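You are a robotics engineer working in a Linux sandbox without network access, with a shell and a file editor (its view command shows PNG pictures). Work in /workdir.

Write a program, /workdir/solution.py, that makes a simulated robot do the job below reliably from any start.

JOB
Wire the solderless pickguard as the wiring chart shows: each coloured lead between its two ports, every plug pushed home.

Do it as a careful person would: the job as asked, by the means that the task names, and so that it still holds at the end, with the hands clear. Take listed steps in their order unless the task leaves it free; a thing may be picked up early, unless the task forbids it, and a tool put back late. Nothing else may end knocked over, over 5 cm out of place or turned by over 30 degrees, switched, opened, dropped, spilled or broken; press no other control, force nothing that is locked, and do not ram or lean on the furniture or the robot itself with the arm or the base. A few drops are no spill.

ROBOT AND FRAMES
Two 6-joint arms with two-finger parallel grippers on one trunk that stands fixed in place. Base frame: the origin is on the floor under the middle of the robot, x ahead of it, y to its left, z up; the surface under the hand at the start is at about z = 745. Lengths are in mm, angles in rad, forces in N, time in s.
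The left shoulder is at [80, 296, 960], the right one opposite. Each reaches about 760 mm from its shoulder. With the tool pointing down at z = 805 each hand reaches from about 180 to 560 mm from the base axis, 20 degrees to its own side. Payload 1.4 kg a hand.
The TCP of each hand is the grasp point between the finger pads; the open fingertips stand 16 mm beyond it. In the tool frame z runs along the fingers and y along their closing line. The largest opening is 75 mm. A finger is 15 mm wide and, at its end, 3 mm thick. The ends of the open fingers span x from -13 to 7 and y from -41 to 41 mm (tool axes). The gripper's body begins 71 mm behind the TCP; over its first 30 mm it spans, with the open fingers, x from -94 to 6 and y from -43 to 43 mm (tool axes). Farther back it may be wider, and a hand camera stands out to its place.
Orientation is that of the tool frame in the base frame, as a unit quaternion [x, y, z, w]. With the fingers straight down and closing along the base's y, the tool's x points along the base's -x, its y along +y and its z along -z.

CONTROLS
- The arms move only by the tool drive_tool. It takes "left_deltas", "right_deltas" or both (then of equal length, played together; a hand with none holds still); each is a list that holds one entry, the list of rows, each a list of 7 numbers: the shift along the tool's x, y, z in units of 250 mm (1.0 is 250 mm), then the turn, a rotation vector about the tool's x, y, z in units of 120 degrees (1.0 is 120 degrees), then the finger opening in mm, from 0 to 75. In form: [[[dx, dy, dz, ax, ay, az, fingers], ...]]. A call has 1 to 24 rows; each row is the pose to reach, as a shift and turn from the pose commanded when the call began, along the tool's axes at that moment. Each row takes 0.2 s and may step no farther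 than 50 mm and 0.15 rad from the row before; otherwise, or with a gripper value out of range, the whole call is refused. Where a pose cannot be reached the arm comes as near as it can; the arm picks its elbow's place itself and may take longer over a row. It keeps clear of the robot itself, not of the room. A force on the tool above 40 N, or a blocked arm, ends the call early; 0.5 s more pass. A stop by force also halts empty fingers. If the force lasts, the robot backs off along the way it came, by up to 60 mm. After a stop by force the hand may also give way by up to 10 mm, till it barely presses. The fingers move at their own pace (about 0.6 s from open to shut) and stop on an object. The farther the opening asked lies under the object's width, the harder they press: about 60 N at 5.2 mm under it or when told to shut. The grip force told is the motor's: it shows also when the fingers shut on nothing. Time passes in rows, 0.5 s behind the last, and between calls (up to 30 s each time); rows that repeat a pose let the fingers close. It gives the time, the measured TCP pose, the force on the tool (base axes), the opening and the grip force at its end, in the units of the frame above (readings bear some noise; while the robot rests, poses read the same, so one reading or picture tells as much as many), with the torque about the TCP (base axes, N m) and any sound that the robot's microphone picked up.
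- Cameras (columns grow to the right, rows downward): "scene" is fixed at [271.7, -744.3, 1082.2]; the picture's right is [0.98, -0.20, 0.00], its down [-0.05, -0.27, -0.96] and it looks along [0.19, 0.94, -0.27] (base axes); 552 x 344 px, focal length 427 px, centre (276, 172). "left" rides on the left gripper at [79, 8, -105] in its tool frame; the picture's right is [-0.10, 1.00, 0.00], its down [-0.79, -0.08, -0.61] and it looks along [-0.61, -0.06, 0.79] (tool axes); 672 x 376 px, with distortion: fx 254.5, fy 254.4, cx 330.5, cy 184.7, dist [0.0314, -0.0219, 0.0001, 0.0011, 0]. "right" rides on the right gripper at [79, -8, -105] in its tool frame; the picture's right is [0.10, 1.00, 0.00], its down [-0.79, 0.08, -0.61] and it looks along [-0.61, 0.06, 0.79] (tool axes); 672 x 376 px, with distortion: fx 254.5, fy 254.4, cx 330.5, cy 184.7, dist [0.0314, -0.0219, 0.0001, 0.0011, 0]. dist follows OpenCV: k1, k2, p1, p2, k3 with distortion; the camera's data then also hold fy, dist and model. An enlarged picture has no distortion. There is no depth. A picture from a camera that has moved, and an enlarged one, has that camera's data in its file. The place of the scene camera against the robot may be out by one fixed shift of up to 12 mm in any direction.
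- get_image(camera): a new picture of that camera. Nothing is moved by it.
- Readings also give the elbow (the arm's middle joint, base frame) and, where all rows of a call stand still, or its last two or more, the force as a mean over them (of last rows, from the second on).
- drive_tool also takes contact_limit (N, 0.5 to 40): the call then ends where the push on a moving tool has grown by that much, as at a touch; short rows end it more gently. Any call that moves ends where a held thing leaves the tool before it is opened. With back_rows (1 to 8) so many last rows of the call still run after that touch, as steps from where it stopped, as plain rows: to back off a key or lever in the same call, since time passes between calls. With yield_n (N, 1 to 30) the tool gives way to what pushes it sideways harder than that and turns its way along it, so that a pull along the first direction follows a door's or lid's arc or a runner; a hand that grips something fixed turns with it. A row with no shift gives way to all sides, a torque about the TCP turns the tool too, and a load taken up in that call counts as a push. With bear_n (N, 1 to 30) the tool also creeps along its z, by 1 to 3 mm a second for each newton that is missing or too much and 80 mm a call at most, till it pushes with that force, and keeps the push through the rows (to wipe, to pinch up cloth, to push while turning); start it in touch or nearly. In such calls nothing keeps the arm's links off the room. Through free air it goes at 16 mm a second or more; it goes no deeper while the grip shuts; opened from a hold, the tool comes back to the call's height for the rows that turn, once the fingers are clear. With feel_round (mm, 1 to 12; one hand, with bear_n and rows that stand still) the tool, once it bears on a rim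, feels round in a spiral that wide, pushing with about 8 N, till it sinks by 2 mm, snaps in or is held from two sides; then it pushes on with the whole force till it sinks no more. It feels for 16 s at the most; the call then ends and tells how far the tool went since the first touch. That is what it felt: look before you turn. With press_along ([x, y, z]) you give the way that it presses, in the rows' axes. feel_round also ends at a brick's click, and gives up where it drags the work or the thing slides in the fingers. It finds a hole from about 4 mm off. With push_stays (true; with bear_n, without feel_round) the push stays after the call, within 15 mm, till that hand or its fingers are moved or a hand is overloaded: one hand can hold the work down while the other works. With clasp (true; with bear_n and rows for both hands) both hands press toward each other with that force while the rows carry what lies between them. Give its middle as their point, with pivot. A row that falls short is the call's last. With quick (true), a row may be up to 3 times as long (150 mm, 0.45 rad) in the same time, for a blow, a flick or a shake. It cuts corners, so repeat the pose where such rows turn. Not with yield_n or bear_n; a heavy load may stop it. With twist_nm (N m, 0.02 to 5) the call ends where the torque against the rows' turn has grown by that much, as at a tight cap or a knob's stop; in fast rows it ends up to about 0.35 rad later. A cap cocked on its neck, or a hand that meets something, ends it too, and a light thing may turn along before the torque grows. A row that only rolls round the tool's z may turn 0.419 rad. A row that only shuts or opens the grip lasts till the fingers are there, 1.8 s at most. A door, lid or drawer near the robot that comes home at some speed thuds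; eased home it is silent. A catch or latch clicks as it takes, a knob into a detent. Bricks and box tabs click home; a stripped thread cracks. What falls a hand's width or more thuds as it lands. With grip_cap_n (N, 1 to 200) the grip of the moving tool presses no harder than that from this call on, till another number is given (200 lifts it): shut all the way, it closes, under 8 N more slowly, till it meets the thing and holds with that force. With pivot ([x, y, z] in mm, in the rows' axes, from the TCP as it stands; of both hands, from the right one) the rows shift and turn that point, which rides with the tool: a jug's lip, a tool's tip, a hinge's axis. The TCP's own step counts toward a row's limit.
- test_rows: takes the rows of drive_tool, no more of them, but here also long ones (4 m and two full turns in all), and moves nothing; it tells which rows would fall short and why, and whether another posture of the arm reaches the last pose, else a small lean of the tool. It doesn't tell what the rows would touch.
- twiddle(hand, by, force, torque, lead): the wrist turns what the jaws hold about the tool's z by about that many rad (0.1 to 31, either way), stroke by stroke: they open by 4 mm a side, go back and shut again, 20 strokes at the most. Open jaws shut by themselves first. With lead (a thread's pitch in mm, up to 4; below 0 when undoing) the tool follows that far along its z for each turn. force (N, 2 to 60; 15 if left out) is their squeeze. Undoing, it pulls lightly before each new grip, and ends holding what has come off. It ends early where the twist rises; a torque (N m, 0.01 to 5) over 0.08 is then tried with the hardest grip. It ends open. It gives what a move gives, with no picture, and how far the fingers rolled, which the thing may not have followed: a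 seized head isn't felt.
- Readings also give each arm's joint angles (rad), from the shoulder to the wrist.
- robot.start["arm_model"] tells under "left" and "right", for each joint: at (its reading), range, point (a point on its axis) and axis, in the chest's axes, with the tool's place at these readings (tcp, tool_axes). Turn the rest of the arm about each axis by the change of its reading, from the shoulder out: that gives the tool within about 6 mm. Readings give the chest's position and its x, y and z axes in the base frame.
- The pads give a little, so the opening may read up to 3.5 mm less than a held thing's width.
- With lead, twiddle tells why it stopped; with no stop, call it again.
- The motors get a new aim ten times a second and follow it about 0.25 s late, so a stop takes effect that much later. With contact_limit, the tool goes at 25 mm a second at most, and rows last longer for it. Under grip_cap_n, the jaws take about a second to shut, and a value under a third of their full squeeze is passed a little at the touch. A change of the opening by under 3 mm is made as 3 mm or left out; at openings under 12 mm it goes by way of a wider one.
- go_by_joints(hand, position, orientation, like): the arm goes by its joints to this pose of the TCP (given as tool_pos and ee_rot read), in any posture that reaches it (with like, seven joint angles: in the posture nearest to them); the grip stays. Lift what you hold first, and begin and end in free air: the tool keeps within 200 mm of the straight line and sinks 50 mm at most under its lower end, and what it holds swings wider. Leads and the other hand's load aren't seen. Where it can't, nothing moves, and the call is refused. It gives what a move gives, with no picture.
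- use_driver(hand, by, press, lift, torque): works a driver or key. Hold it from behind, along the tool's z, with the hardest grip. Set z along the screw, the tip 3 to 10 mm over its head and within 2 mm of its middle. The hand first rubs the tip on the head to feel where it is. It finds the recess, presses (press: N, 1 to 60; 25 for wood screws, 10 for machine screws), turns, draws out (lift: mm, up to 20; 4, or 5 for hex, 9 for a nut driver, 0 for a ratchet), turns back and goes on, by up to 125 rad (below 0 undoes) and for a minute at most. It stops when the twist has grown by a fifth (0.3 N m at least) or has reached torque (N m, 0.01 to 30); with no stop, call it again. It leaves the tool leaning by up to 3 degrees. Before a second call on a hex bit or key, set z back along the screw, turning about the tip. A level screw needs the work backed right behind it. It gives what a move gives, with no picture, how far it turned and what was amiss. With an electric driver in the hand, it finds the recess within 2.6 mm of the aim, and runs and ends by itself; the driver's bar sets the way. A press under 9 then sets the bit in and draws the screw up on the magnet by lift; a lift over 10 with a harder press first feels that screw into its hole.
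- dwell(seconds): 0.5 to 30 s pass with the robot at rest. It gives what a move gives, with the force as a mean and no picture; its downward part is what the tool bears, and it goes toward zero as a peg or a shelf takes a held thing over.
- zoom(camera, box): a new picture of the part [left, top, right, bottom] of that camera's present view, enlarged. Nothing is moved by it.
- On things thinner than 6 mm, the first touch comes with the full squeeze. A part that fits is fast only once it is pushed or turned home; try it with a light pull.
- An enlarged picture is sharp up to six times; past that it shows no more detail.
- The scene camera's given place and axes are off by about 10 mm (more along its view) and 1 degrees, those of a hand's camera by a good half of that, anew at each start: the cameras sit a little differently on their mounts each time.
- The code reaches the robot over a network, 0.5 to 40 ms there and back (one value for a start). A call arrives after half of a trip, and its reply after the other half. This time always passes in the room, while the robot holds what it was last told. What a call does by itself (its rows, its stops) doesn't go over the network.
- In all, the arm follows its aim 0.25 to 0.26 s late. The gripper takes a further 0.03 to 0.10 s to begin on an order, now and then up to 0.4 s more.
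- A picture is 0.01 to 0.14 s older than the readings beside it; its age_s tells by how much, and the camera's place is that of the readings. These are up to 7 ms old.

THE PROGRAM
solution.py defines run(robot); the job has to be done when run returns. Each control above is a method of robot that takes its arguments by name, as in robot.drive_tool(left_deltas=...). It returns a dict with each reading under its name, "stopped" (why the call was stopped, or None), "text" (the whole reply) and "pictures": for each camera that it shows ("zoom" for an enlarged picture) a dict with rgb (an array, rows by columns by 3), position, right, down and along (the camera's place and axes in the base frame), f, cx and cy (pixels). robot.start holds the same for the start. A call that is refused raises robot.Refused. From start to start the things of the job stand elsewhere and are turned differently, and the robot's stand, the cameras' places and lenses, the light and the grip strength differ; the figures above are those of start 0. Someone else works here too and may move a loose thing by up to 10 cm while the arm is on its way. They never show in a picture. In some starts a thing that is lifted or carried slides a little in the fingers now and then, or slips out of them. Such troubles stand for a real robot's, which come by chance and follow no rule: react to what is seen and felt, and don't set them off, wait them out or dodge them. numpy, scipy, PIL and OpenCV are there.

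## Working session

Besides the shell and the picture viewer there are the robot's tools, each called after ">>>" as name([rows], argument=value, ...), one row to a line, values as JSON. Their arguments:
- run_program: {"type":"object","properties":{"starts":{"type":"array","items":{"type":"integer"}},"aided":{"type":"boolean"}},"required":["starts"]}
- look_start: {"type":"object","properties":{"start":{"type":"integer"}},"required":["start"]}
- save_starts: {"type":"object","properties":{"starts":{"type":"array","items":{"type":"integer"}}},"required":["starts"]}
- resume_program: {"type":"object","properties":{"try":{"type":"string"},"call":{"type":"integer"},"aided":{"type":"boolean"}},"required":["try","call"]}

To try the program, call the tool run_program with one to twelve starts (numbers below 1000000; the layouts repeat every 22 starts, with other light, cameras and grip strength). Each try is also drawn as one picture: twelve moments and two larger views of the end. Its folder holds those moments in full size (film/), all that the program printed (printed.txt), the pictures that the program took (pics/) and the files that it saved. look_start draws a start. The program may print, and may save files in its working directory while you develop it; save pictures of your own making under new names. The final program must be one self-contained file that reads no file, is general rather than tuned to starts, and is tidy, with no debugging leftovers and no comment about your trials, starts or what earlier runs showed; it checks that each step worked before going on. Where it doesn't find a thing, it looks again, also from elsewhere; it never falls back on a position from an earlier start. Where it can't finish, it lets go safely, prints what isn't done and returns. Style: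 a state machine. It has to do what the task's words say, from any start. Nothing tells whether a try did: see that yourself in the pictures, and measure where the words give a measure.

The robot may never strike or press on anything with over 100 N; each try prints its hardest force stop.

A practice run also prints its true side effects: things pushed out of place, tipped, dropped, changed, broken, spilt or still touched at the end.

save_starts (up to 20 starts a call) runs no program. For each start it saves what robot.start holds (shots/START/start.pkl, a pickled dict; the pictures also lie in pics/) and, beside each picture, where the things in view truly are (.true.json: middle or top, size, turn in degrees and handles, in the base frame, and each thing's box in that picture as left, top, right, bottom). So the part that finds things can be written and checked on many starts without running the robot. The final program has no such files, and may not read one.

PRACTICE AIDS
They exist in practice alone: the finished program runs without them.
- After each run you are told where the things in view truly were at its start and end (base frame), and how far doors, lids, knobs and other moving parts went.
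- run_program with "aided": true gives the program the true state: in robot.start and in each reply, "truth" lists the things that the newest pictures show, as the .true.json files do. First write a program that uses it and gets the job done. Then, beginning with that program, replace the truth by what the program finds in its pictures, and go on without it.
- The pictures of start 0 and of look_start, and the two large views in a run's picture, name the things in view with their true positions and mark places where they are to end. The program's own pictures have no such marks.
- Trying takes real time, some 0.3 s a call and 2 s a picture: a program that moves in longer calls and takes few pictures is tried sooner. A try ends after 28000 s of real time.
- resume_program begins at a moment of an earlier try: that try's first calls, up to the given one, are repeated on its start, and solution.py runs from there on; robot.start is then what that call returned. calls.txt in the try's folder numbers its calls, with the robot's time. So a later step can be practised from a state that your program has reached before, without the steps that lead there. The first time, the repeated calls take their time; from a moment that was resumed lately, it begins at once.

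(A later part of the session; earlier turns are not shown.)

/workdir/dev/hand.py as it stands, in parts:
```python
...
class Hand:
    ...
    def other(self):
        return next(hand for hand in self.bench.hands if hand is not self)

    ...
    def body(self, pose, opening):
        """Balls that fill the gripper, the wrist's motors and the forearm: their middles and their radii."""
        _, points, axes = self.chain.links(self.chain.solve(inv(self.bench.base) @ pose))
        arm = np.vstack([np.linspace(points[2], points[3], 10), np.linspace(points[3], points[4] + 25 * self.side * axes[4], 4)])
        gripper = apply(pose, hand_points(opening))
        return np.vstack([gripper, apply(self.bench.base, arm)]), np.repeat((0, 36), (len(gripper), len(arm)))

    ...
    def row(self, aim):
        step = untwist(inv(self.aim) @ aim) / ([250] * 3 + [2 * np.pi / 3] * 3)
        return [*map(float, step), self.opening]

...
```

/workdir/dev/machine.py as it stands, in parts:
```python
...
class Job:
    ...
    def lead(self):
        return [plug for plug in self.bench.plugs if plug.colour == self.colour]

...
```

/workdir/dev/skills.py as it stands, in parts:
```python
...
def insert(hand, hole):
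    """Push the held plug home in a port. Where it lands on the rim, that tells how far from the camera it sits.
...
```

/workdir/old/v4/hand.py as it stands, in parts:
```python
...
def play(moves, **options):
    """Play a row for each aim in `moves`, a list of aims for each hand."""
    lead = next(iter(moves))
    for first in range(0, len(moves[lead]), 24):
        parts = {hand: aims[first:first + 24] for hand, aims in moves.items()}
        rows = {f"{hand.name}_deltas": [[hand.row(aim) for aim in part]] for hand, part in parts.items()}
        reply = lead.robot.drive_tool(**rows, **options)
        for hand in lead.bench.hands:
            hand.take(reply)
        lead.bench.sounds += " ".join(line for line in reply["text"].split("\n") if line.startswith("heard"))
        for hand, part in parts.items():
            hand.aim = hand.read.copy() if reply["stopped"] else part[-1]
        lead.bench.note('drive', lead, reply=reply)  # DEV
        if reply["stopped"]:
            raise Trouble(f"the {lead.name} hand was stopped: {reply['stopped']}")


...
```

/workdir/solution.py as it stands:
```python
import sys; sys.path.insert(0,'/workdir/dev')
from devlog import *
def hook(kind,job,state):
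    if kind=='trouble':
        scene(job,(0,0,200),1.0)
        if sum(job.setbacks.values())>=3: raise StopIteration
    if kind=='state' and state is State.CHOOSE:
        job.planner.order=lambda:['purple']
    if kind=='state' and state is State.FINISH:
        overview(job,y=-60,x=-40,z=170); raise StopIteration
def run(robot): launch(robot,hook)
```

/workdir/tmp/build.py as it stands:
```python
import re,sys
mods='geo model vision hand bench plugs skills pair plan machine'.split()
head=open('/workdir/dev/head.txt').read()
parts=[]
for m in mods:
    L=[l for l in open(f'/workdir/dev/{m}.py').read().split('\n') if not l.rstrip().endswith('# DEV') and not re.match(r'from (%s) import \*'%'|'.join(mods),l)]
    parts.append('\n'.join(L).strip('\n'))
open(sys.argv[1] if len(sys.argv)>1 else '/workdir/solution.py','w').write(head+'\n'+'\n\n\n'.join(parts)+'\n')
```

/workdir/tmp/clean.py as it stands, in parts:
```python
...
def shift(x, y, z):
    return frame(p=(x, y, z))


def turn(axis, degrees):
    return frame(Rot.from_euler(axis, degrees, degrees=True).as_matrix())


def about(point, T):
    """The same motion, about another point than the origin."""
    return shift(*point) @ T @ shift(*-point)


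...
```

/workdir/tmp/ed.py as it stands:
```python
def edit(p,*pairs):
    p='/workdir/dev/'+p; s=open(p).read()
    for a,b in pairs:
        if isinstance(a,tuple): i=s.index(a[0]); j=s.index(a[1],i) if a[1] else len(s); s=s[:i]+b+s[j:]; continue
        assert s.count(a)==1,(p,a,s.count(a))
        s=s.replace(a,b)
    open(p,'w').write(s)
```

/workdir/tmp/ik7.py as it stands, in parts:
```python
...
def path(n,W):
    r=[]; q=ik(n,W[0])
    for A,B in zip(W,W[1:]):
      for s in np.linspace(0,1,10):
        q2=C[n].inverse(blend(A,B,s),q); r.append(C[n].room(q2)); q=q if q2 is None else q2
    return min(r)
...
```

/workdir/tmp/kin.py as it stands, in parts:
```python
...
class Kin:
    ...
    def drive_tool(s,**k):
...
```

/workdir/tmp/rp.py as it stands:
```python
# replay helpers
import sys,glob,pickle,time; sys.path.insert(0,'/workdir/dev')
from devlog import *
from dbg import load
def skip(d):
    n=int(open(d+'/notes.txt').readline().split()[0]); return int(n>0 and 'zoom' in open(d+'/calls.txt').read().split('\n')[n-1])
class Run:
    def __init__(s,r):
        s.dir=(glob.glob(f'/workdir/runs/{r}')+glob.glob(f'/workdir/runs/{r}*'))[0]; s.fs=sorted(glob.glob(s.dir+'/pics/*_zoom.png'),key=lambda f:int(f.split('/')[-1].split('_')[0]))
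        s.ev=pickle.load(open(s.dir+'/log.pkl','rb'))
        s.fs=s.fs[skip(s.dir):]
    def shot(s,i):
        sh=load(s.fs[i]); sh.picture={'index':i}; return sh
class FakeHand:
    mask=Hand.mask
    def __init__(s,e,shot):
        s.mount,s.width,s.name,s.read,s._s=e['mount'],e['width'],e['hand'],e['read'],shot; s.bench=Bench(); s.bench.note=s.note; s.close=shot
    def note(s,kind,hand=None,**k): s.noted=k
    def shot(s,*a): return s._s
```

View /workdir/tmp/m.png

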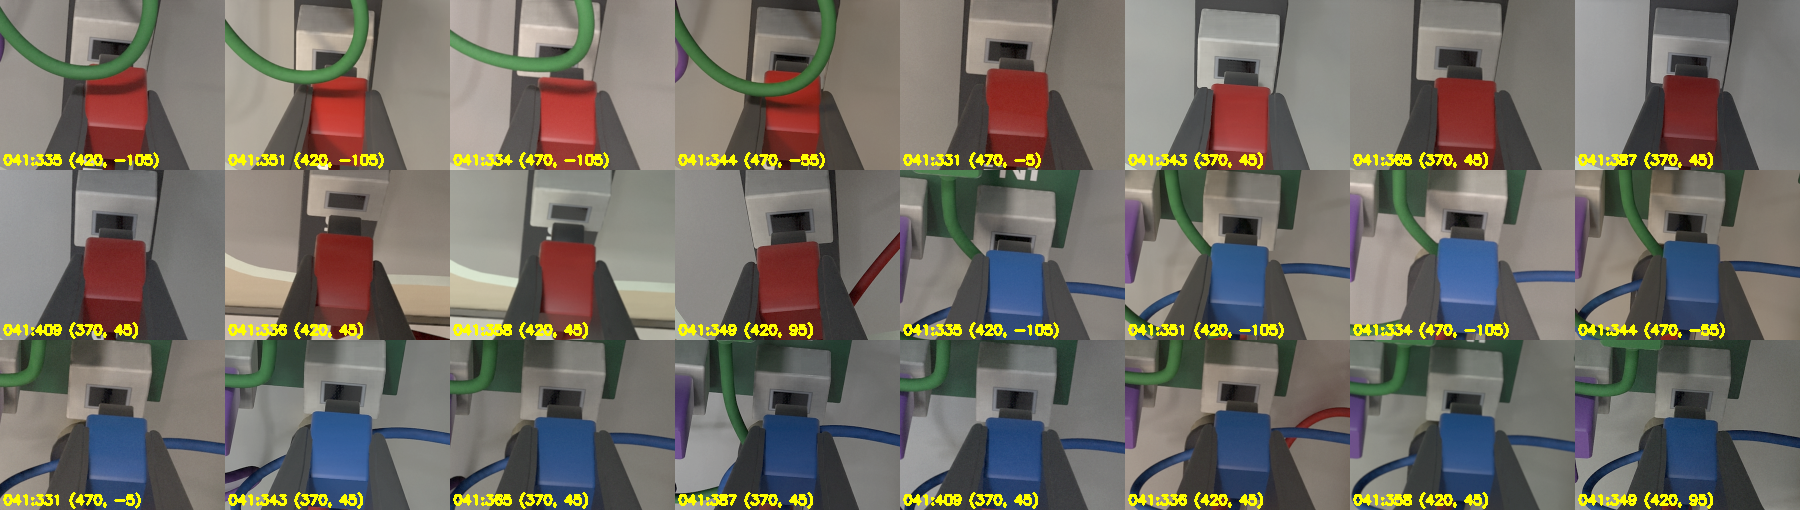

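```bash
cd /workdir/tmp; cat > q5.py <<'E'
import os
from rp import *
ims=[]
for st in (335,351,334,344):
    R=Run(f'041_start{st}')
    ev=[e for e in R.ev if e['kind']=='standing' and e['plug'][0]=='green' and e['pose'][2,3]>150 and e['plug'][2]=='VOLUME TONE']
    fx=[e for e in R.ev if e['kind']=='fix' and e['n']<=ev[0]['n']][-1]
    s=R.shot(fx['pics'][0]); k=s.width/672; ims.append(cv2.resize(s.rgb[int(60*k):int(220*k),int(290*k):int(470*k),::-1],(450,400),interpolation=cv2.INTER_CUBIC))
for st in (335,351,334,344):
    R=Run(f'041_start{st}')
    ev=[e for e in R.ev if e['kind']=='standing' and e['plug'][0]=='blue' and e['pose'][2,3]>150 and e['plug'][2]=='VOLUME IN']
    s=R.shot(ev[-1]['pics'][0]); ims.append(cv2.resize(s.rgb[:,int(s.width*.18):int(s.width*.82),::-1],(450,400),interpolation=cv2.INTER_AREA))
im=np.vstack([np.hstack(ims[:4]),np.hstack(ims[4:])]); cv2.imwrite('m.png',(255*(im/255.)**.7).astype(np.uint8))
E
python q5.py
```

```text
(no output)
```

View /workdir/tmp/m.png

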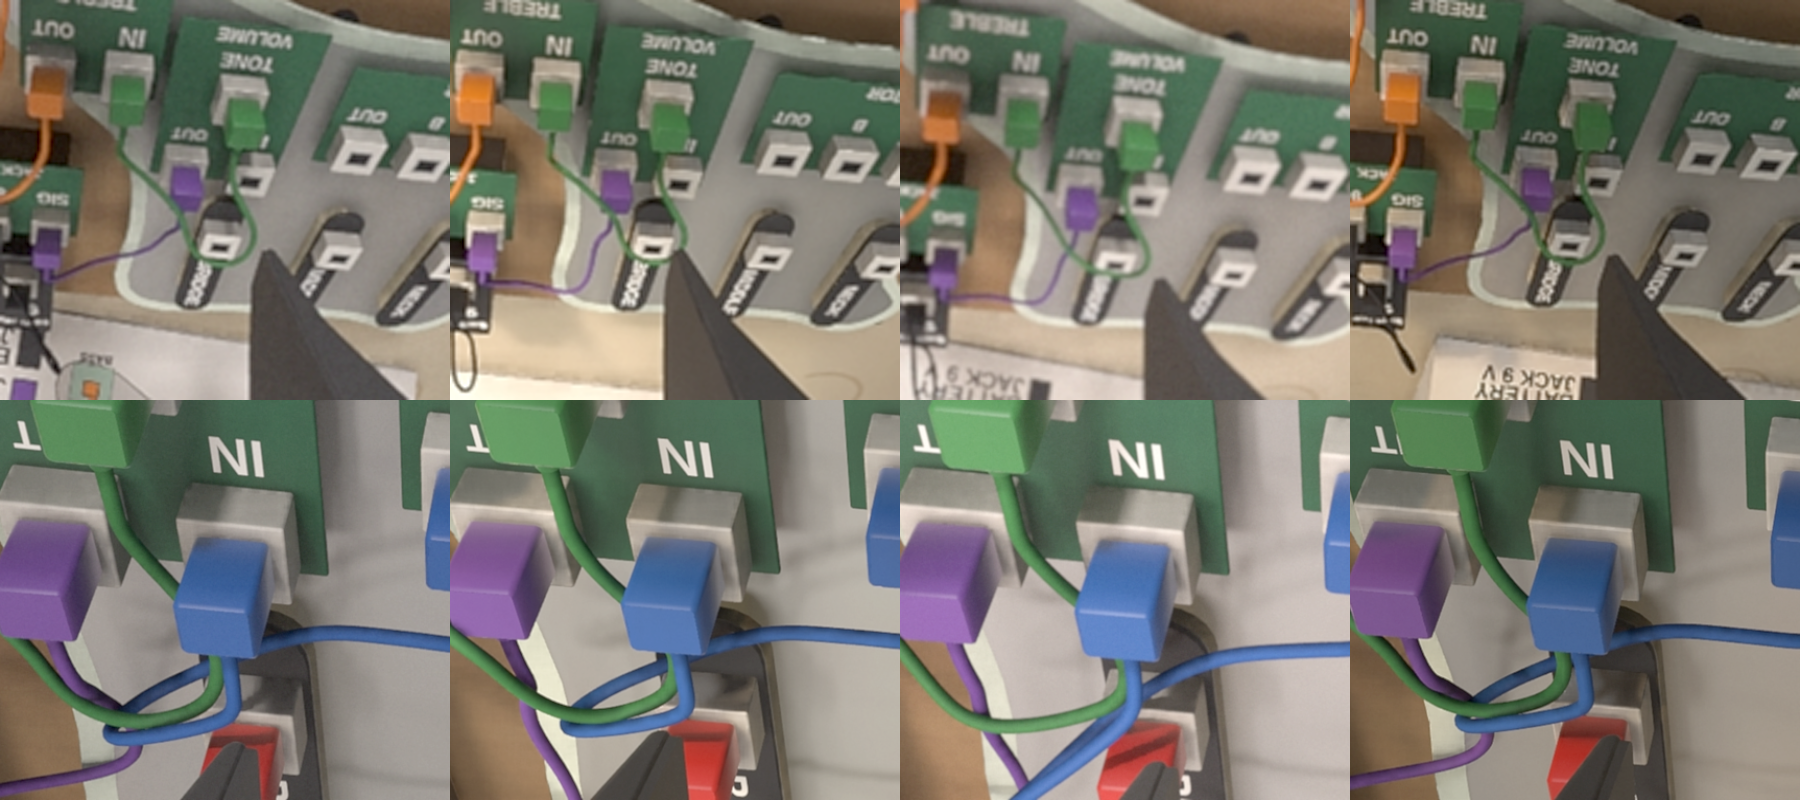

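```bash
cd /workdir; for n in 573 1004 1235 1939; do sed -n ${n}p tmp/clean.py; done; sed -n 1,200p tmp/clean.py
```

```text
        reply = lead.robot.drive_tool(**{f"{hand.name}_deltas": [[hand.row(aim) for aim in part]] for hand, part in parts.items()})
    hand.hold = shift(*(near * across + (shifts[j] - near) * axis / (axis @ across))) @ about(middle, turn("y", tilts[i])) @ hand.hold
    (a, a_radii), (b, b_radii) = hand.body(pose, opening), other.body(other.pose if other_pose is None else other_pose, other.width)
State = Enum("State", "CALIBRATE LOCATE SURVEY CHOOSE TAKE FETCH LIFT CATCH EXCHANGE LOWER SEAT WALK DRESS PRESS CHECK RECOVER FINISH DONE")
"""Wire the solderless pickguard as its chart shows.

The hand cameras find the board, and fix each hand's true pose against it. One hand draws a plug
from the rack and lifts the lead; the other catches the hanging plug. Both plugs are then lined up
by sight and pushed home, one after the other. At the end every plug is looked at once more.
"""

import heapq
import re
from collections import Counter
from contextlib import contextmanager
from copy import copy
from enum import Enum
from functools import lru_cache, partial
from itertools import product

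import cv2
import numpy as np
from numpy.lib.stride_tricks import sliding_window_view
from scipy.optimize import linear_sum_assignment
from scipy.spatial.distance import cdist
from scipy.spatial.transform import Rotation as Rot

# ---------------------------------------------------------------------------
# Frames
# ---------------------------------------------------------------------------

DEGREE = np.pi / 180


def frame(R=None, p=(0, 0, 0)):
    T = np.eye(4)
    if R is not None:
        T[:3, :3] = R
    T[:3, 3] = p
    return T


def shift(x, y, z):
    return frame(p=(x, y, z))


def turn(axis, degrees):
    return frame(Rot.from_euler(axis, degrees, degrees=True).as_matrix())


def about(point, T):
    """The same motion, about another point than the origin."""
    return shift(*point) @ T @ shift(*-point)


def inv(T):
    return frame(T[:3, :3].T, -T[:3, :3].T @ T[:3, 3])


def apply(T, points):
    return np.asarray(points, float) @ T[:3, :3].T + T[:3, 3]


def twist(x):
    """The frame of a shift x[:3] and a rotation vector x[3:]."""
    return frame(Rot.from_rotvec(x[3:]).as_matrix(), x[:3])


def untwist(T):
    return np.r_[T[:3, 3], Rot.from_matrix(T[:3, :3]).as_rotvec()]


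def blend(A, B, s):
    return A @ twist(untwist(inv(A) @ B) * s)


def unit(v):
    return v / np.maximum(np.linalg.norm(v, axis=-1, keepdims=True), 1e-9)


def angle(A, B):
    return float(np.degrees(np.linalg.norm(untwist(inv(A) @ B)[3:])))


class Chain:
    """The six moving joints of one arm, in the base frame: a swivel, three hinges in one plane, a yaw and a roll."""

    LEVEL = np.array([0, 0, np.pi / 2, 0, np.pi / 2, 0])

    def __init__(self, model, reading):
        chest = frame(np.array(reading["chest axes"]).T, reading["chest position"])
        self.used = [i for i, (lo, hi) in enumerate(model["range"]) if hi > lo]
        self.at = np.array(model["at"])[self.used]
        self.low, self.high = np.array(model["range"])[self.used].T
        self.points = apply(chest, np.array(model["point"])[self.used])
        self.axes = unit(np.array(model["axis"])[self.used] @ chest[:3, :3].T)
        tool = Rot.from_matrix(np.array(model["tool_axes"]).T).as_matrix()
        self.tool = chest @ frame(tool, model["tcp"])
        self.cross = [np.cross(np.eye(3), a) for a in self.axes]
        self.level = self.links(self.LEVEL)

    def links(self, q):
        """The tool's frame, and a point and the direction of each joint's axis."""
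        T, points, axes = np.eye(4), [], []
        for point, axis, K, a in zip(self.points, self.axes, self.cross, q - self.at):
            points.append(apply(T, point))
            axes.append(T[:3, :3] @ axis)
            R = np.eye(3) + np.sin(a) * K + (1 - np.cos(a)) * K @ K
            T = T @ frame(R, point - R @ point)
        return T @ self.tool, np.array(points), np.array(axes)

    def forward(self, q):
        """The tool's frame, and its Jacobian in base axes."""
        T, points, axes = self.links(q)
        return T, np.vstack([np.cross(axes, T[:3, 3] - points).T, axes.T])

    def solve(self, goal):
        """The joint angles for a tool frame, whatever their ranges. The elbow is straight if it is too far away."""
        tool, points, axes = self.level
        motion, wrist = goal @ inv(tool), np.r_[points[4, :2], points[5, 2]]
        x, y, _ = apply(motion, wrist) - points[0]
        motion = about(points[0], turn("z", -np.arctan2(y, x) / DEGREE)) @ motion
        R = motion[:3, :3]
        pitch, yaw, roll = np.arctan2(-R[2, 0], R[0, 0]), np.arcsin(R[1, 0].clip(-1, 1)), np.arctan2(-R[1, 2], R[1, 1])
        shoulder, elbow, hinge, start, end = np.vstack([points[1:4], wrist, apply(motion, wrist)]) @ (1, 0, -1j)
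        upper, lower, span = elbow - shoulder, hinge - elbow, end - (start - hinge) * np.exp(1j * pitch) - shoulder
        cosine = (abs(span) ** 2 - abs(upper) ** 2 - abs(lower) ** 2) / (2 * abs(upper * lower))
        bend = np.arccos(cosine.clip(-1, 1)) - np.angle(lower / upper)
        lift = np.angle(span / (upper + lower * np.exp(1j * bend)))
        senses = np.sign(axes[range(6), (2, 1, 1, 1, 2, 0)])
        return self.LEVEL + senses * (np.arctan2(y, x), lift, bend, pitch - lift - bend, yaw, roll)

    def miss(self, q, goal):
        """The shift and turn that the tool still needs to reach a frame, and their Jacobian; a rad counts as 200 mm."""
        T, J = self.forward(q)
        scale = np.array([1, 1, 1, 200, 200, 200])
        return np.r_[(goal - T)[:3, 3], untwist(goal @ inv(T))[3:]] * scale, J * scale[:, None]

    def inverse(self, goal, q):
        """The joint angles within their ranges that come nearest to a tool frame. If it is far out of reach, near q."""
        q = min(self.solve(goal).clip(self.low, self.high), q, key=lambda q: np.linalg.norm(self.miss(q, goal)[0]))
        for _ in range(10):
            miss, J = self.miss(q, goal)
            if np.linalg.norm(miss) < 0.5:
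                break
            J *= np.where(miss @ J > 0, q < self.high, q > self.low)
            damping = 100 * np.linalg.norm(miss) * np.eye(6)
            q = np.clip(q + np.linalg.solve(J.T @ J + damping, miss @ J), self.low, self.high)
        return q

    def room(self, goal):
        """How far the joints are from their ends, and the elbow from straight, in rad; negative if out of reach."""
        q = self.solve(goal)
        return min(*(q - self.low), *(self.high - q), q[2] - 0.5)

    def faults(self, q):
        """How the usual faults of a soft arm shift and turn the tool, in its own axes: one column each."""
        T, points, axes = self.links(q)
        masses = [(1.2, (points[1] + points[2]) / 2, 2), (1.2, (points[2] + points[3]) / 2, 3),
                  (0.5, points[3], 4), (1.0, apply(T, (-44, 0, -110)), 6)]
        torque = sum(kg * (np.cross(at - points, (0, 0, -0.00981)) * axes).sum(1) * (np.arange(6) < carriers)
                     for kg, at, carriers in masses)
        to_tool = np.kron(np.eye(2), T[:3, :3].T)
        J = to_tool @ np.vstack([np.cross(axes, T[:3, 3] - points).T, axes.T]) * DEGREE
        stand = to_tool @ np.block([[np.eye(3), -np.cross(np.eye(3), T[:3, 3] - (420, 0, 780))], [np.zeros((3, 3)), np.eye(3)]])
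        return np.hstack([J * 1.5, J * torque * (0, 0.15, 0.25, 0.7, 1, 1), J * (q - self.at) * 0.3,
                          stand * (12, 12, 12, DEGREE, DEGREE, 3 * DEGREE), np.diag([4, 4, 4, DEGREE, DEGREE, DEGREE])])


# ---------------------------------------------------------------------------
# The parts, in mm. The board's frame has its origin on the bench top, midway
# between the two racks, with x along the racked leads and z up.
# ---------------------------------------------------------------------------

PORTS = {
    "SELECTOR N": (-37, 99), "SELECTOR M": (-37, 71), "SELECTOR B": (-37, 43), "SELECTOR OUT": (-37, 15),
    "NECK": (20, 90), "MIDDLE": (20, 32), "BRIDGE": (20, -26),
    "VOLUME IN": (-20, -24), "VOLUME OUT": (-20, -52), "VOLUME TONE": (-53, -38),
    "TREBLE IN": (-57, -81), "TREBLE OUT": (-57, -109), "BASS": (-101, -123),
    "JACK SIG": (22, -106), "JACK 9V": (22, -134), "BATTERY": (64, -120),
}
CHART = {
    "white": ("NECK", "SELECTOR N"), "yellow": ("MIDDLE", "SELECTOR M"), "red": ("BRIDGE", "SELECTOR B"),
    "blue": ("SELECTOR OUT", "VOLUME IN"), "green": ("VOLUME TONE", "TREBLE IN"), "orange": ("TREBLE OUT", "BASS"),
    "purple": ("VOLUME OUT", "JACK SIG"), "black": ("BATTERY", "JACK 9V"),
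}
COLOURS = {
    "white": (0.93, 0.93, 0.97), "yellow": (0.99, 0.82, 0.19), "red": (0.69, 0.19, 0.17), "blue": (0.22, 0.36, 0.68),
    "green": (0.26, 0.47, 0.25), "orange": (0.93, 0.49, 0.17), "purple": (0.43, 0.26, 0.53),
    "black": (0.22, 0.18, 0.17), "wood": (0.74, 0.57, 0.41),
}
CIRCUIT_BOARDS = [(-68, -26, 2, 112), (-79, -11, -65, -11), (-86, -46, -121, -69), (-120, -90, -140, -106),
                  (-9, 33, -147, -93)]
RACK_ROWS, RACK_ENDS = (205, 243, 281, 319, -205, -243, -281, -319), (-80, 80)
PORT_TOP, DECK, RACK_TOP, BASE_TOP = 57.1, 46.65, 14.0, 10.0
RACK_HOLES = {f"rack {x:+d} {y:+d}": (x, y) for y in RACK_ROWS for x in RACK_ENDS}
HOLES = {**{name: np.array([*xy, PORT_TOP]) for name, xy in PORTS.items()},
         **{name: np.array([*xy, RACK_TOP]) for name, xy in RACK_HOLES.items()}}

# A plug's frame lies under its body, with x toward the cord and the nose down.
NOSE, BODY, CORD = 7.0, 17.0, 147.5
BOOT, MIDDLE = np.array([7.5, 0.0, 12.0]), np.array([0.0, 0.0, 8.5])
STRAIGHT = unit(np.array([1.0, 0.0, 0.17]))
```

```bash
cd /workdir; sed -n 111,230p dev/model.py; cat dev/vision.py
```

```text
def behind(points, eye, boxes, gap=1.5):
    """Which points have one of the boxes (rows of x0, x1, y0, y1, z0, z1) between them and the eye."""
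    ray = eye - points + 1e-6
    start = (points + unit(ray) * gap)[:, None]
    t0, t1 = (boxes[:, 0::2] - start) / ray[:, None], (boxes[:, 1::2] - start) / ray[:, None]
    return (np.maximum(t0, t1).min(2) > np.maximum(np.minimum(t0, t1).max(2), 0)).any(1)


def board_model():
    """The edges of the fixed parts, and the boxes that may hide them."""
    edges, boxes = [], []
    for x, y in PORTS.values():
        boxes.append((x - 7.35, x + 7.35, y - 8.35, y + 8.35, DECK - 0.6, PORT_TOP))
        edges.append(Edges.box(boxes[-1], WHITE, 2.2, 0.6))
        edges.append(Edges.rim(x - 2.7, x + 2.7, y - 4.03, y + 4.03, PORT_TOP + 0.2, DARK, 0.9, 0.7))
    for x, y in RACK_HOLES.values():
        edges.append(Edges.rim(x - 3.25, x + 3.25, y - 4.75, y + 4.75, RACK_TOP, DARK, 1.2, 1.0))
    for outline in CIRCUIT_BOARDS:
        boxes.append((*outline, DECK - 1.6, DECK))
        edges.append(Edges.box(boxes[-1], GREEN, 3.5, margin=1.5))
    for name in ("NECK", "MIDDLE", "BRIDGE"):
        y = PORTS[name][1]
        boxes.append((5, 79, y - 9, y + 9, DECK - 12, DECK))
        for s, x in ((-1, 10.8), (1, 73.2)):
            edges.append(Edges.line((11, y + 10 * s, DECK), (73, y + 10 * s, DECK), (0, s, 0), DARK, 4, UP, (0, s, 0)))
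            for a in np.linspace(-1.3, 1.3, 8):
                out = np.array([s * np.cos(a), np.sin(a), 0])
                mid, half = (x, y, DECK) + 10 * out, np.cross(UP, out)
                edges.append(Edges.line(mid - half, mid + half, out, DARK, 4, UP, out))
    boxes.append((52, 117, -137, -103, BASE_TOP, DECK))
    edges.append(Edges.box(boxes[-1], DARK, 4, 1.0))
    for outline, top in (((-130, 122, -160, 160), BASE_TOP), ((-100, 100, 188, 336), RACK_TOP),
                         ((-100, 100, -336, -188), RACK_TOP)):
        boxes.append((*outline, 0, top))
        edges += [Edges.rim(*outline, top, WOOD, 4, 3, 1), Edges.rim(*outline, top, LIGHT, 4, 3, -1)]
    boxes += [(-75, 92, -68, 118, 31, 34), (-5, 29, -137, -103, BASE_TOP, DECK - 2)]
    return Edges.join(edges), np.array(boxes, float)


def finger_edges(opening):
    """The outline of the fingertips as the hand's camera sees it, in the tool's frame."""
    parts = []
    for s in (-1, 1):
        y = s * opening / 2
        parts += [Edges.line((5, y, 16), (-4, y, 16), (0, -s, 0), DARK, 0.8),
                  Edges.line((-7, y + s * 0.1, 14), (-25, y + s * 0.1, -5), (0, -s, 0), DARK, 2),
                  Edges.line((6, y + s * 3.45, 13), (6, y + s * 7.1, -8), (0, s, 0), DARK, 1.2),
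                  Edges.line((6.5, y + s * 0.7, 15.5), (6.5, y + s * 2.3, 15.5), (1, 0, 1), DARK, 0.25)]
    return Edges.join(parts)


def hand_hulls(opening):
    """Corner points of the two fingers and of the gripper's body, in the tool's frame."""
    finger = np.array([(7, 0, 16), (7, 3.5, 16), (-6, 0, 16), (-6, 3.5, 16), (7, 0, -55), (7, 21, -55),
                       (-75, 0, -55), (-75, 21, -55)]) + (0, opening / 2, 0)
    body = [(x, y, z) for x in (-94, 7) for y in (-60, 60) for z in (-52, -100)]
    return [finger, finger * (1, -1, 1), np.array(body, float)]


def hand_points(opening):
    """Points all over a gripper and its camera, in the tool's frame."""
    fingers = [(x, side * (opening / 2 + y), 16 - back) for back in range(0, 71, 14) for side in (-1, 1)
               for x in np.linspace(7, -6 - back, 2 + back // 14) for y in (0, 3.5 + back / 4)]
    boxes = np.mgrid[-94:9:17, -51:52:17, -200:-55:18], np.mgrid[24:100:18, -34:35:17, -135:-80:18]
    return np.vstack([fingers, *(box.reshape(3, -1).T for box in boxes)])


def strikes(pose):
    """Whether a gripper at a pose would be down in the bench, or in the chart that leans behind the board."""
    x, _, z = apply(pose, [(0, 0, 16), *product((-94, 7), (-51, 51), (-55, -200)), *product([100], (-34, 34), (-80, -135))]).T
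    return ((z < -4) | (z < 275) & (x > 150 + 0.45 * z)).any()


def plug_body(bottom):
    return Edges.join([Edges.box((-5, 5, -6, 6, bottom, BODY - 0.2), ANY, STEP, 1.0, 0.2),
                       Edges.rim(-4.45, 4.45, -5.45, 5.45, BODY, ANY, STEP, 0.6, -1)])


def underside(x, y, z):
    return Edges.rim(-x, x, -y, y, -z, ANY, STEP, 0.4, -1).moved(turn("x", 180))


STEP = 0.45
STANDING_BODY = plug_body(0)
LOOSE_BODY = Edges.join([plug_body(-0.6), underside(4.4, 5.4, -0.6)])
LOOSE_NOSE = Edges.join([Edges.box((-2, 2, -3.5, 3.5, -NOSE, -0.4), ANY, STEP, 0.4, 0.1), underside(1.85, 3.35, -NOSE)])
PLUG_BOXES = np.array([(-4.8, 4.8, -5.8, 5.8, -0.6, BODY), (-2, 2, -3.5, 3.5, -NOSE, -0.6), (5, 12, -1.5, 1.5, 10.3, 13.3)])


def standing_plug(eye):
    """The edges that show of a plug whose nose is in a hole."""
    return STANDING_BODY.seen_from(eye)


def loose_plug(eye):
    """The edges that show of a free plug with the first piece of its cord. Those of its outline are round."""
    boot = BOOT - 0.3 * UP
    side = unit(np.cross((1, 0, 0), eye - boot))
    cord = Edges.join([Edges.line(boot + (a, 0, 0) + s * flare * side, boot + (b, 0, 0), s * side, ANY, STEP, radius=radius)
                       for s in (-1, 1) for a, b, radius, flare in ((-2.2, 0.2, 1.8, 0.4), (1.2, 6, 1.25, 0))])
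    return Edges.join([part[~behind(part.surface, eye, np.delete(PLUG_BOXES, k, 0), 0.1)]
                       for k, part in enumerate((LOOSE_BODY.seen_from(eye), LOOSE_NOSE.seen_from(eye), cord))])


def plug_outline(eye):
    """The outline of a free plug in a picture whose red shows the body and whose green the nose."""
    edges = loose_plug(eye)
    edges.colour = -np.eye(3)[(edges.point[:, 2] < 0) * 1]
    return edges[edges.round > 0]
from model import *

# ---------------------------------------------------------------------------
# Pictures, and fitting known edges to them
# ---------------------------------------------------------------------------


class Shot:
    """One picture, free of distortion. `read` is the camera's frame by the robot's readings."""

    def __init__(self, picture):
        self.rgb = np.ascontiguousarray(picture["rgb"])
        self.f = float(picture["f"])
        self.centre = np.array([picture["cx"], picture["cy"]]) - 0.5
        if picture.get("dist") is not None:
            K = np.array([[self.f, 0, self.centre[0]], [0, self.f, self.centre[1]], [0, 0, 1]])
            self.rgb = cv2.undistort(self.rgb, K, np.array(picture["dist"], float))
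        axes = np.array([picture["right"], picture["down"], picture["along"]]).T
        self.read = frame(Rot.from_matrix(axes).as_matrix(), picture["position"])
        self.height, self.width = self.rgb.shape[:2]
        self.smooth = cv2.GaussianBlur(self.rgb.astype(np.float32), (0, 0), 0.7)
        self.covered = np.zeros((self.height, self.width), np.uint8)
        self.known_slopes = {}

    def slopes(self, step):
        """The change of colour along the columns and the rows, over about so many pixels."""
        if step not in self.known_slopes:
            image = cv2.GaussianBlur(self.smooth, (0, 0), 0.7 * step)
            self.known_slopes[step] = [cv2.Sobel(image, -1, *d) * float(0.5 + 0.5 * step) for d in ((1, 0), (0, 1))]
        return self.known_slopes[step]

    def project(self, points):
        """Pixels of points given in the camera's frame."""
        return points[..., :2] / np.maximum(points[..., 2:], 1.0) * self.f + self.centre

    def inside(self, pixels, border=3):
        return ((pixels >= border) & (pixels < (self.width - 1 - border, self.height - 1 - border))).all(-1)

    def silhouette(self, hulls, grow=0.0):
        """The mask of convex bodies, each given by its corners in the camera's frame."""
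        mask = np.zeros_like(self.covered)
        for hull in hulls:
            corners = cv2.convexHull(np.round(self.project(hull) * 8).clip(-2e5, 2e5).astype(np.int32))
            cv2.fillConvexPoly(mask, corners, 1, shift=3)
            if grow >= 1:
                cv2.polylines(mask, [corners], True, 1, int(2 * grow), shift=3)
        return mask

    def sample(self, image, pixels):
        pixels = np.asarray(pixels, np.float32)
        return cv2.remap(image, pixels[..., 0], pixels[..., 1], cv2.INTER_LINEAR, borderMode=cv2.BORDER_REPLICATE)


class Trace:
    """Edges as they should lie in a picture whose camera has the given frame among them."""

    def __init__(self, shot, edges, camera):
        edges = edges.moved(inv(camera))
        pixels = shot.project(edges.point)
        keep = (edges.point[:, 2] > 20) & shot.inside(pixels)
        at = np.round(pixels[keep]).astype(int)
        keep[keep] = shot.covered[at[:, 1], at[:, 0]] == 0
        self.shot, self.edges, pixels = shot, edges[keep], pixels[keep]
        point = self.edges.point
        along = unit(shot.project(point + 0.1 * self.edges.along) - pixels)
        normal = along[:, ::-1] * (1, -1)
        outward = ((shot.project(point + 0.1 * self.edges.out) - pixels) * normal).sum(1, keepdims=True)
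        self.normal = normal * np.where(outward < 0, -1, 1)
        scale = shot.f / point[:, 2:]
        self.pixels = pixels + self.normal * self.edges.round[:, None] * scale
        pull = np.c_[self.normal, -(self.normal * point[:, :2]).sum(1) / point[:, 2]] * scale
        self.slope = np.c_[-pull, np.cross(pull, point)]

    def __len__(self):
        return len(self.pixels)

    def search(self, reach):
        """How far out the picture's edge lies at each point, in pixels, and how clear it is (0 to 1)."""
        steps = np.arange(-reach - 1, reach + 1.01, 0.5)
        across = self.pixels[:, None] + self.normal[:, None] * steps[:, None]
        side = self.normal[:, None, ::-1] * (1, -1)
        profile = sum(self.shot.sample(self.shot.smooth, across + k * side) for k in (-1, 0, 1)) / 3
        change = profile[:, 2:] - profile[:, :-2]
        colour = self.edges.colour[:, None]
        score = np.where(colour.any(2), (change * colour).sum(2), np.linalg.norm(change, axis=2) / 1.7)
        steps, rows = steps[1:-1], np.arange(len(self))
        best = (score * np.exp(-0.5 * (steps / reach) ** 2))[:, 1:-1].argmax(1) + 1
        for _ in range(2):
            best = np.clip(best + (score[rows, best + 1] > score[rows, best]) * 1
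                           - (score[rows, best - 1] > score[rows, best]), 1, len(steps) - 2)
        a, b, c = (score[rows, best + k] for k in (-1, 0, 1))
        peak = (b >= a) & (b >= c)
        offset = steps[best] + peak * 0.25 * (a - c) / np.minimum(a - 2 * b + c, -1e-6)
        return offset, peak * np.clip((b - 2.5) / 10, 0, 1)

    def match(self, reach, step):
        """How well the edges can be laid on the picture's by a shift of up to `reach` pixels, and that shift."""
        gx, gy = self.shot.slopes(step)
        some = slice(None, None, len(self) // 400 + 1)
        shifts = np.mgrid[-reach:reach + 0.1:step, -reach:reach + 0.1:step].reshape(2, -1).T
        at = self.pixels[some] + shifts[:, None]
        normal, colour = self.normal[some].astype(np.float32), self.edges.colour[some].astype(np.float32)
        change = self.shot.sample(gx, at) * normal[:, :1] + self.shot.sample(gy, at) * normal[:, 1:]
        score = np.where(colour.any(1), (change * colour).sum(2), np.linalg.norm(change, axis=2) / 1.7)
        score = np.tanh(score / 60).mean(1)
        return score.max(), shifts[score.argmax()]

    def best_shift(self, reach):
        return self.match(reach, max(1.0, reach / 14))[1]


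def doubt(pivot, mm, degrees):
    """The information of a camera frame that is known to `mm` at the frame `pivot` and to `degrees` about it."""
    back = inv(pivot)
    R, p = back[:3, :3], back[:3, 3]
    A = np.block([[R, np.cross(np.eye(3), p) @ R], [np.zeros((3, 3)), R]])
    sigma = np.r_[np.broadcast_to(mm, 3), np.radians(np.broadcast_to(degrees, 3))]
    return A.T @ (A / sigma[:, None] ** 2)


class Fit:
    """The camera frame that lays edges(eye) on the pictures, near a prior frame with the given information."""

    def __init__(self, shots, edges, prior, information, reaches, start=None):
        self.camera = prior if start is None else start
        self.good, self.count, self.traces = 0.0, 0, []
        for reach in reaches:
            visible = edges(self.camera[:3, 3])
            traces = [t for t in (Trace(shot, visible, self.camera) for shot in shots) if len(t)]
            if not traces:
                break
            offset, clear = np.hstack([trace.search(reach) for trace in traces])
            slope = np.vstack([trace.slope for trace in traces])
            pull = information @ untwist(inv(self.camera) @ prior)
            step = np.zeros(6)
            for width in (1.0, 0.7, 0.5, 0.4, 0.33, 0.33):
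                miss = offset - slope @ step
                weight = clear / (1 + (miss / (width * reach)) ** 2) ** 2
                step = np.linalg.solve((slope.T * weight) @ slope + information, (slope.T * weight) @ offset + pull)
            self.camera = self.camera @ twist(step)
            self.good, self.count = float(((clear > 0.1) & (np.abs(miss) < 0.9)).sum()), len(miss)
            self.traces, self.miss, self.clear = traces, miss, clear

    @property
    def share(self):
        return self.good / max(self.count, 1)


def slid(camera, shot, pixels, depth):
    """The camera frame, moved so that things at that depth shift by so many pixels."""
    return camera @ shift(*(-np.asarray(pixels) * depth / shot.f), 0)
```

```bash
cd /workdir; ls; ls dev; python tmp/build.py tmp/check.py; awk 'length>130 {print FILENAME": "FNR": "length}' dev/*.py; wc -l tmp/check.py
```

```text
dev
old
pics
runs
shots
solution.py
start0
tmp
__pycache__
bench.py
dbg.py
devlog.py
geo.py
hand.py
head.txt
machine.py
model.py
pair.py
plan.py
plugs.py
skills.py
vision.py
xp.py
dev/devlog.py: 16: 155
dev/devlog.py: 17: 316
dev/devlog.py: 24: 157
dev/devlog.py: 27: 191
dev/devlog.py: 32: 163
dev/devlog.py: 37: 197
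dev/devlog.py: 38: 156
dev/devlog.py: 42: 155
dev/devlog.py: 48: 139
dev/devlog.py: 50: 334
dev/devlog.py: 51: 149
dev/devlog.py: 53: 139
dev/devlog.py: 61: 150
dev/devlog.py: 75: 155
dev/devlog.py: 77: 144
dev/hand.py: 38: 131
dev/machine.py: 7: 140
dev/pair.py: 107: 262
dev/pair.py: 191: 144
dev/pair.py: 203: 206
dev/pair.py: 206: 143
dev/plugs.py: 71: 134
dev/plugs.py: 207: 192
dev/skills.py: 78: 132
dev/xp.py: 9: 206
dev/xp.py: 11: 133
dev/xp.py: 20: 168
dev/xp.py: 56: 140
dev/xp.py: 60: 145
2236 tmp/check.py
```

```bash
cd /workdir; sed -n 25,50p dev/hand.py; echo ----; sed -n 1,20p dev/machine.py; echo ----; sed -n 60,75p dev/plugs.py; echo ----; sed -n 70,85p dev/skills.py; awk 'length>130 {print FILENAME": "FNR": "length}' tmp/check.py
```

```text
        self.row = row


def pointing(place, lean=0.0, yaw=0.0):
    """The tool frame with the fingers down, leaning away from the robot by `lean` degrees."""
    return shift(*place) @ turn("z", yaw) @ turn("y", 180 - lean)


def play(moves):
    """Play a row for each aim in `moves`, a list of aims for each hand."""
    lead = next(iter(moves))
    for first in range(0, len(moves[lead]), 24):
        parts = {hand: aims[first:first + 24] for hand, aims in moves.items()}
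        reply = lead.robot.drive_tool(**{f"{hand.name}_deltas": [[hand.row(aim) for aim in part]] for hand, part in parts.items()})
        short = re.search(r"(left|right) hand out of reach\D*(\d+)(.*other arm)?", reply["text"])
        for hand in lead.bench.hands:
            hand.take(reply)
        lead.bench.sounds += " ".join(re.findall(r"heard:.*", reply["text"]))
        for hand, part in parts.items():
            hand.aim = hand.read @ twist(hand.lag) if reply["stopped"] or short else part[-1]
        lead.bench.note('drive', lead, reply=reply)  # DEV
        if reply["stopped"] or short and short[3]:
            raise Stopped(reply["stopped"] or "the arms are in each other's way")
        if short:
            raise OutOfReach(short[1], first + int(short[2]) - 1)

----
from plan import *

# ---------------------------------------------------------------------------
# The state machine
# ---------------------------------------------------------------------------

State = Enum("State", "CALIBRATE LOCATE SURVEY CHOOSE TAKE FETCH LIFT CATCH EXCHANGE LOWER SEAT WALK DRESS PRESS CHECK RECOVER FINISH DONE")
MAX_SETBACKS, MAX_PRESSES = 8, 3
BOARD_LOOKOUTS = ((320, 125, 975), (390, 105, 1000), (260, 105, 1000), (330, 230, 1000))
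RACK_LOOKOUTS = ((-45, 190, 220), (-90, 150, 220), (-20, 230, 220))
PLUG_LOOKOUTS = ((-90, 280, 190), (-140, 150, 220), (0, 220, 190), (-60, 60, 190))


class Job:
    """Each state is the method of its name, and returns the next state."""

    def __init__(self, robot):
        self.robot, self.bench = robot, Bench()
        self.hands = self.bench.hands = [Hand(robot, name, self.bench) for name in ("left", "right")]
        self.planner, self.setbacks, self.twisted, self.checked = None, Counter(), set(), False
----
        profile = np.log(shot.sample(shot.smooth, shot.project(apply(inv(hand.mount), grid))) + 12).mean(1)
        change = np.linalg.norm(np.roll(profile, 3, 0) - np.roll(profile, -3, 0), axis=1)
        clear.append(change / (change + 0.17))
    corners = (-1.6, 0, -6.6), (-4, 0, 1), (-4.45, 0, BODY), (4, 0, 15.8)
    tilts, shifts = np.arange(-15, 15.1, 0.5), np.arange(-7, 7.01, 0.1)
    seen = np.array([apply(about(middle, turn("y", tilt)) @ hand.hold, corners) for tilt in tilts]) - eye
    places = (seen @ across + (0.4, 1, 0, -1)) / (seen @ sight) * ((middle - eye) @ sight)
    score = sum(np.interp(places[:, k, None] + shifts, steps, profile)
                for k, profile in enumerate((clear[0], clear[1], (clear[0] + clear[1]) / 2, clear[1])))
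    i, j = np.unravel_index((score - 0.03 * shifts ** 2 - 0.013 * tilts[:, None] ** 2).argmax(), score.shape)
    near, axis = np.clip(shifts[j], -2, 2), hand.hold[:3, 2]
    hand.hold = shift(*(near * across + (shifts[j] - near) * axis / (axis @ across))) @ about(middle, turn("y", tilts[i])) @ hand.hold
    hand.bench.note('held', hand, hold=hand.hold, a=shifts[j], t=tilts[i], sc=score[i, j], pics=[shot.picture['index']])  # DEV


def likeness(rgb, colour):
----
    """A pose lifted to the height for travel; the hand leans more, as its wrist needs that."""
    rise = max(0, TRAVEL - pose[2, 3])
    return about(pose[:3, 3] + rise * UP, turn("y", -min(12, rise / 6))) @ shift(0, 0, rise) @ pose


def gap(hand, pose, opening, other_pose=None):
    """How far a hand at a pose is from the other hand, at its present pose or another, with their wrists and forearms."""
    other = hand.other
    (a, a_radii), (b, b_radii) = hand.body(pose, opening), other.body(other.pose if other_pose is None else other_pose, other.width)
    return (cdist(a, b) - a_radii[:, None] - b_radii).min()


def slackened(ways):
    """The ways of two hands that hold a lead, shifted toward each other so that the cord stays slack."""
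    boots = np.array([[pose @ hand.hold @ shift(*BOOT) for pose in way] for hand, way in ways.items()])
    apart, signs = (boots[1] - boots[0])[:, :3, 3], np.array([1, -1])
tmp/check.py: 573: 131
tmp/check.py: 1004: 134
tmp/check.py: 1235: 132
tmp/check.py: 1939: 140
```

```bash
cd /workdir; python - <<'EOF'
import sys
sys.path.insert(0,'/workdir/tmp')
from ed import edit
edit('hand.py',('''        reply = lead.robot.drive_tool(**{f"{hand.name}_deltas": [[hand.row(aim) for aim in part]] for hand, part in parts.items()})
''','''        rows = {f"{hand.name}_deltas": [[hand.row(aim) for aim in part]] for hand, part in parts.items()}
        reply = lead.robot.drive_tool(**rows)
'''))
edit('machine.py',('''State = Enum("State", "CALIBRATE LOCATE SURVEY CHOOSE TAKE FETCH LIFT CATCH EXCHANGE LOWER SEAT WALK DRESS PRESS CHECK RECOVER FINISH DONE")
''','''State = Enum("State", "CALIBRATE LOCATE SURVEY CHOOSE TAKE FETCH LIFT CATCH EXCHANGE LOWER SEAT WALK DRESS PRESS "
                      "CHECK RECOVER FINISH DONE")
'''))
edit('plugs.py',('''    hand.hold = shift(*(near * across + (shifts[j] - near) * axis / (axis @ across))) @ about(middle, turn("y", tilts[i])) @ hand.hold
''','''    offset = near * across + (shifts[j] - near) * axis / (axis @ across)
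    hand.hold = shift(*offset) @ about(middle, turn("y", tilts[i])) @ hand.hold
'''))
edit('skills.py',('''    (a, a_radii), (b, b_radii) = hand.body(pose, opening), other.body(other.pose if other_pose is None else other_pose, other.width)
''','''    a, a_radii = hand.body(pose, opening)
    b, b_radii = other.body(other.pose if other_pose is None else other_pose, other.width)
'''))
EOF
python tmp/build.py; python tmp/lint.py solution.py | head -40; awk 'length>130 {print FILENAME": "FNR": "length}' solution.py; wc -l solution.py; grep -n -i "DEV\|open(\|pickle\|import " solution.py; cp -r dev old/dev_045; cp solution.py old/solution_045.py
```

```text
unused local name genexpr
unused local colour box
unused local step box
unused local opening hand_points
unused local side loose_plug
unused local image slopes
unused local self sample
unused local start rows_through
unused local aim rows_through
unused local trouble go_together
unused local back creep
unused local eye lambda
unused local information fit_board
unused local u board_candidates
unused local v board_candidates
unused local camera white_of
unused local inside read_racks
unused local hand read_racks
unused local rows read_racks
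unused local spread sight_standing
unused local corners sight_held
unused local outward plug_looks
unused local gx feature_maps
unused local gy feature_maps
unused local excess slackened
unused local hand slackened
unused local sign slackened
unused local dice glide
unused local tilt carry
unused local hanging stances
unused local place poses_to_point
unused local least poses_to_point
unused local self walks
unused local taken walks
unused local self ports_for
unused local limit ports_for
unused local left first_ports
unused local right first_ports
unused local staying choose_ports
unused local lean calibrate
2240 solution.py
8:import heapq
9:import re
10:from collections import Counter
11:from contextlib import contextmanager
12:from copy import copy
13:from enum import Enum
14:from functools import lru_cache, partial
15:from itertools import product
17:import cv2
18:import numpy as np
19:from numpy.lib.stride_tricks import sliding_window_view
20:from scipy.optimize import linear_sum_assignment
21:from scipy.spatial.distance import cdist
22:from scipy.spatial.transform import Rotation as Rot
916:    """How far colours, as shares of white, are from a named one, in usual deviations."""
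```

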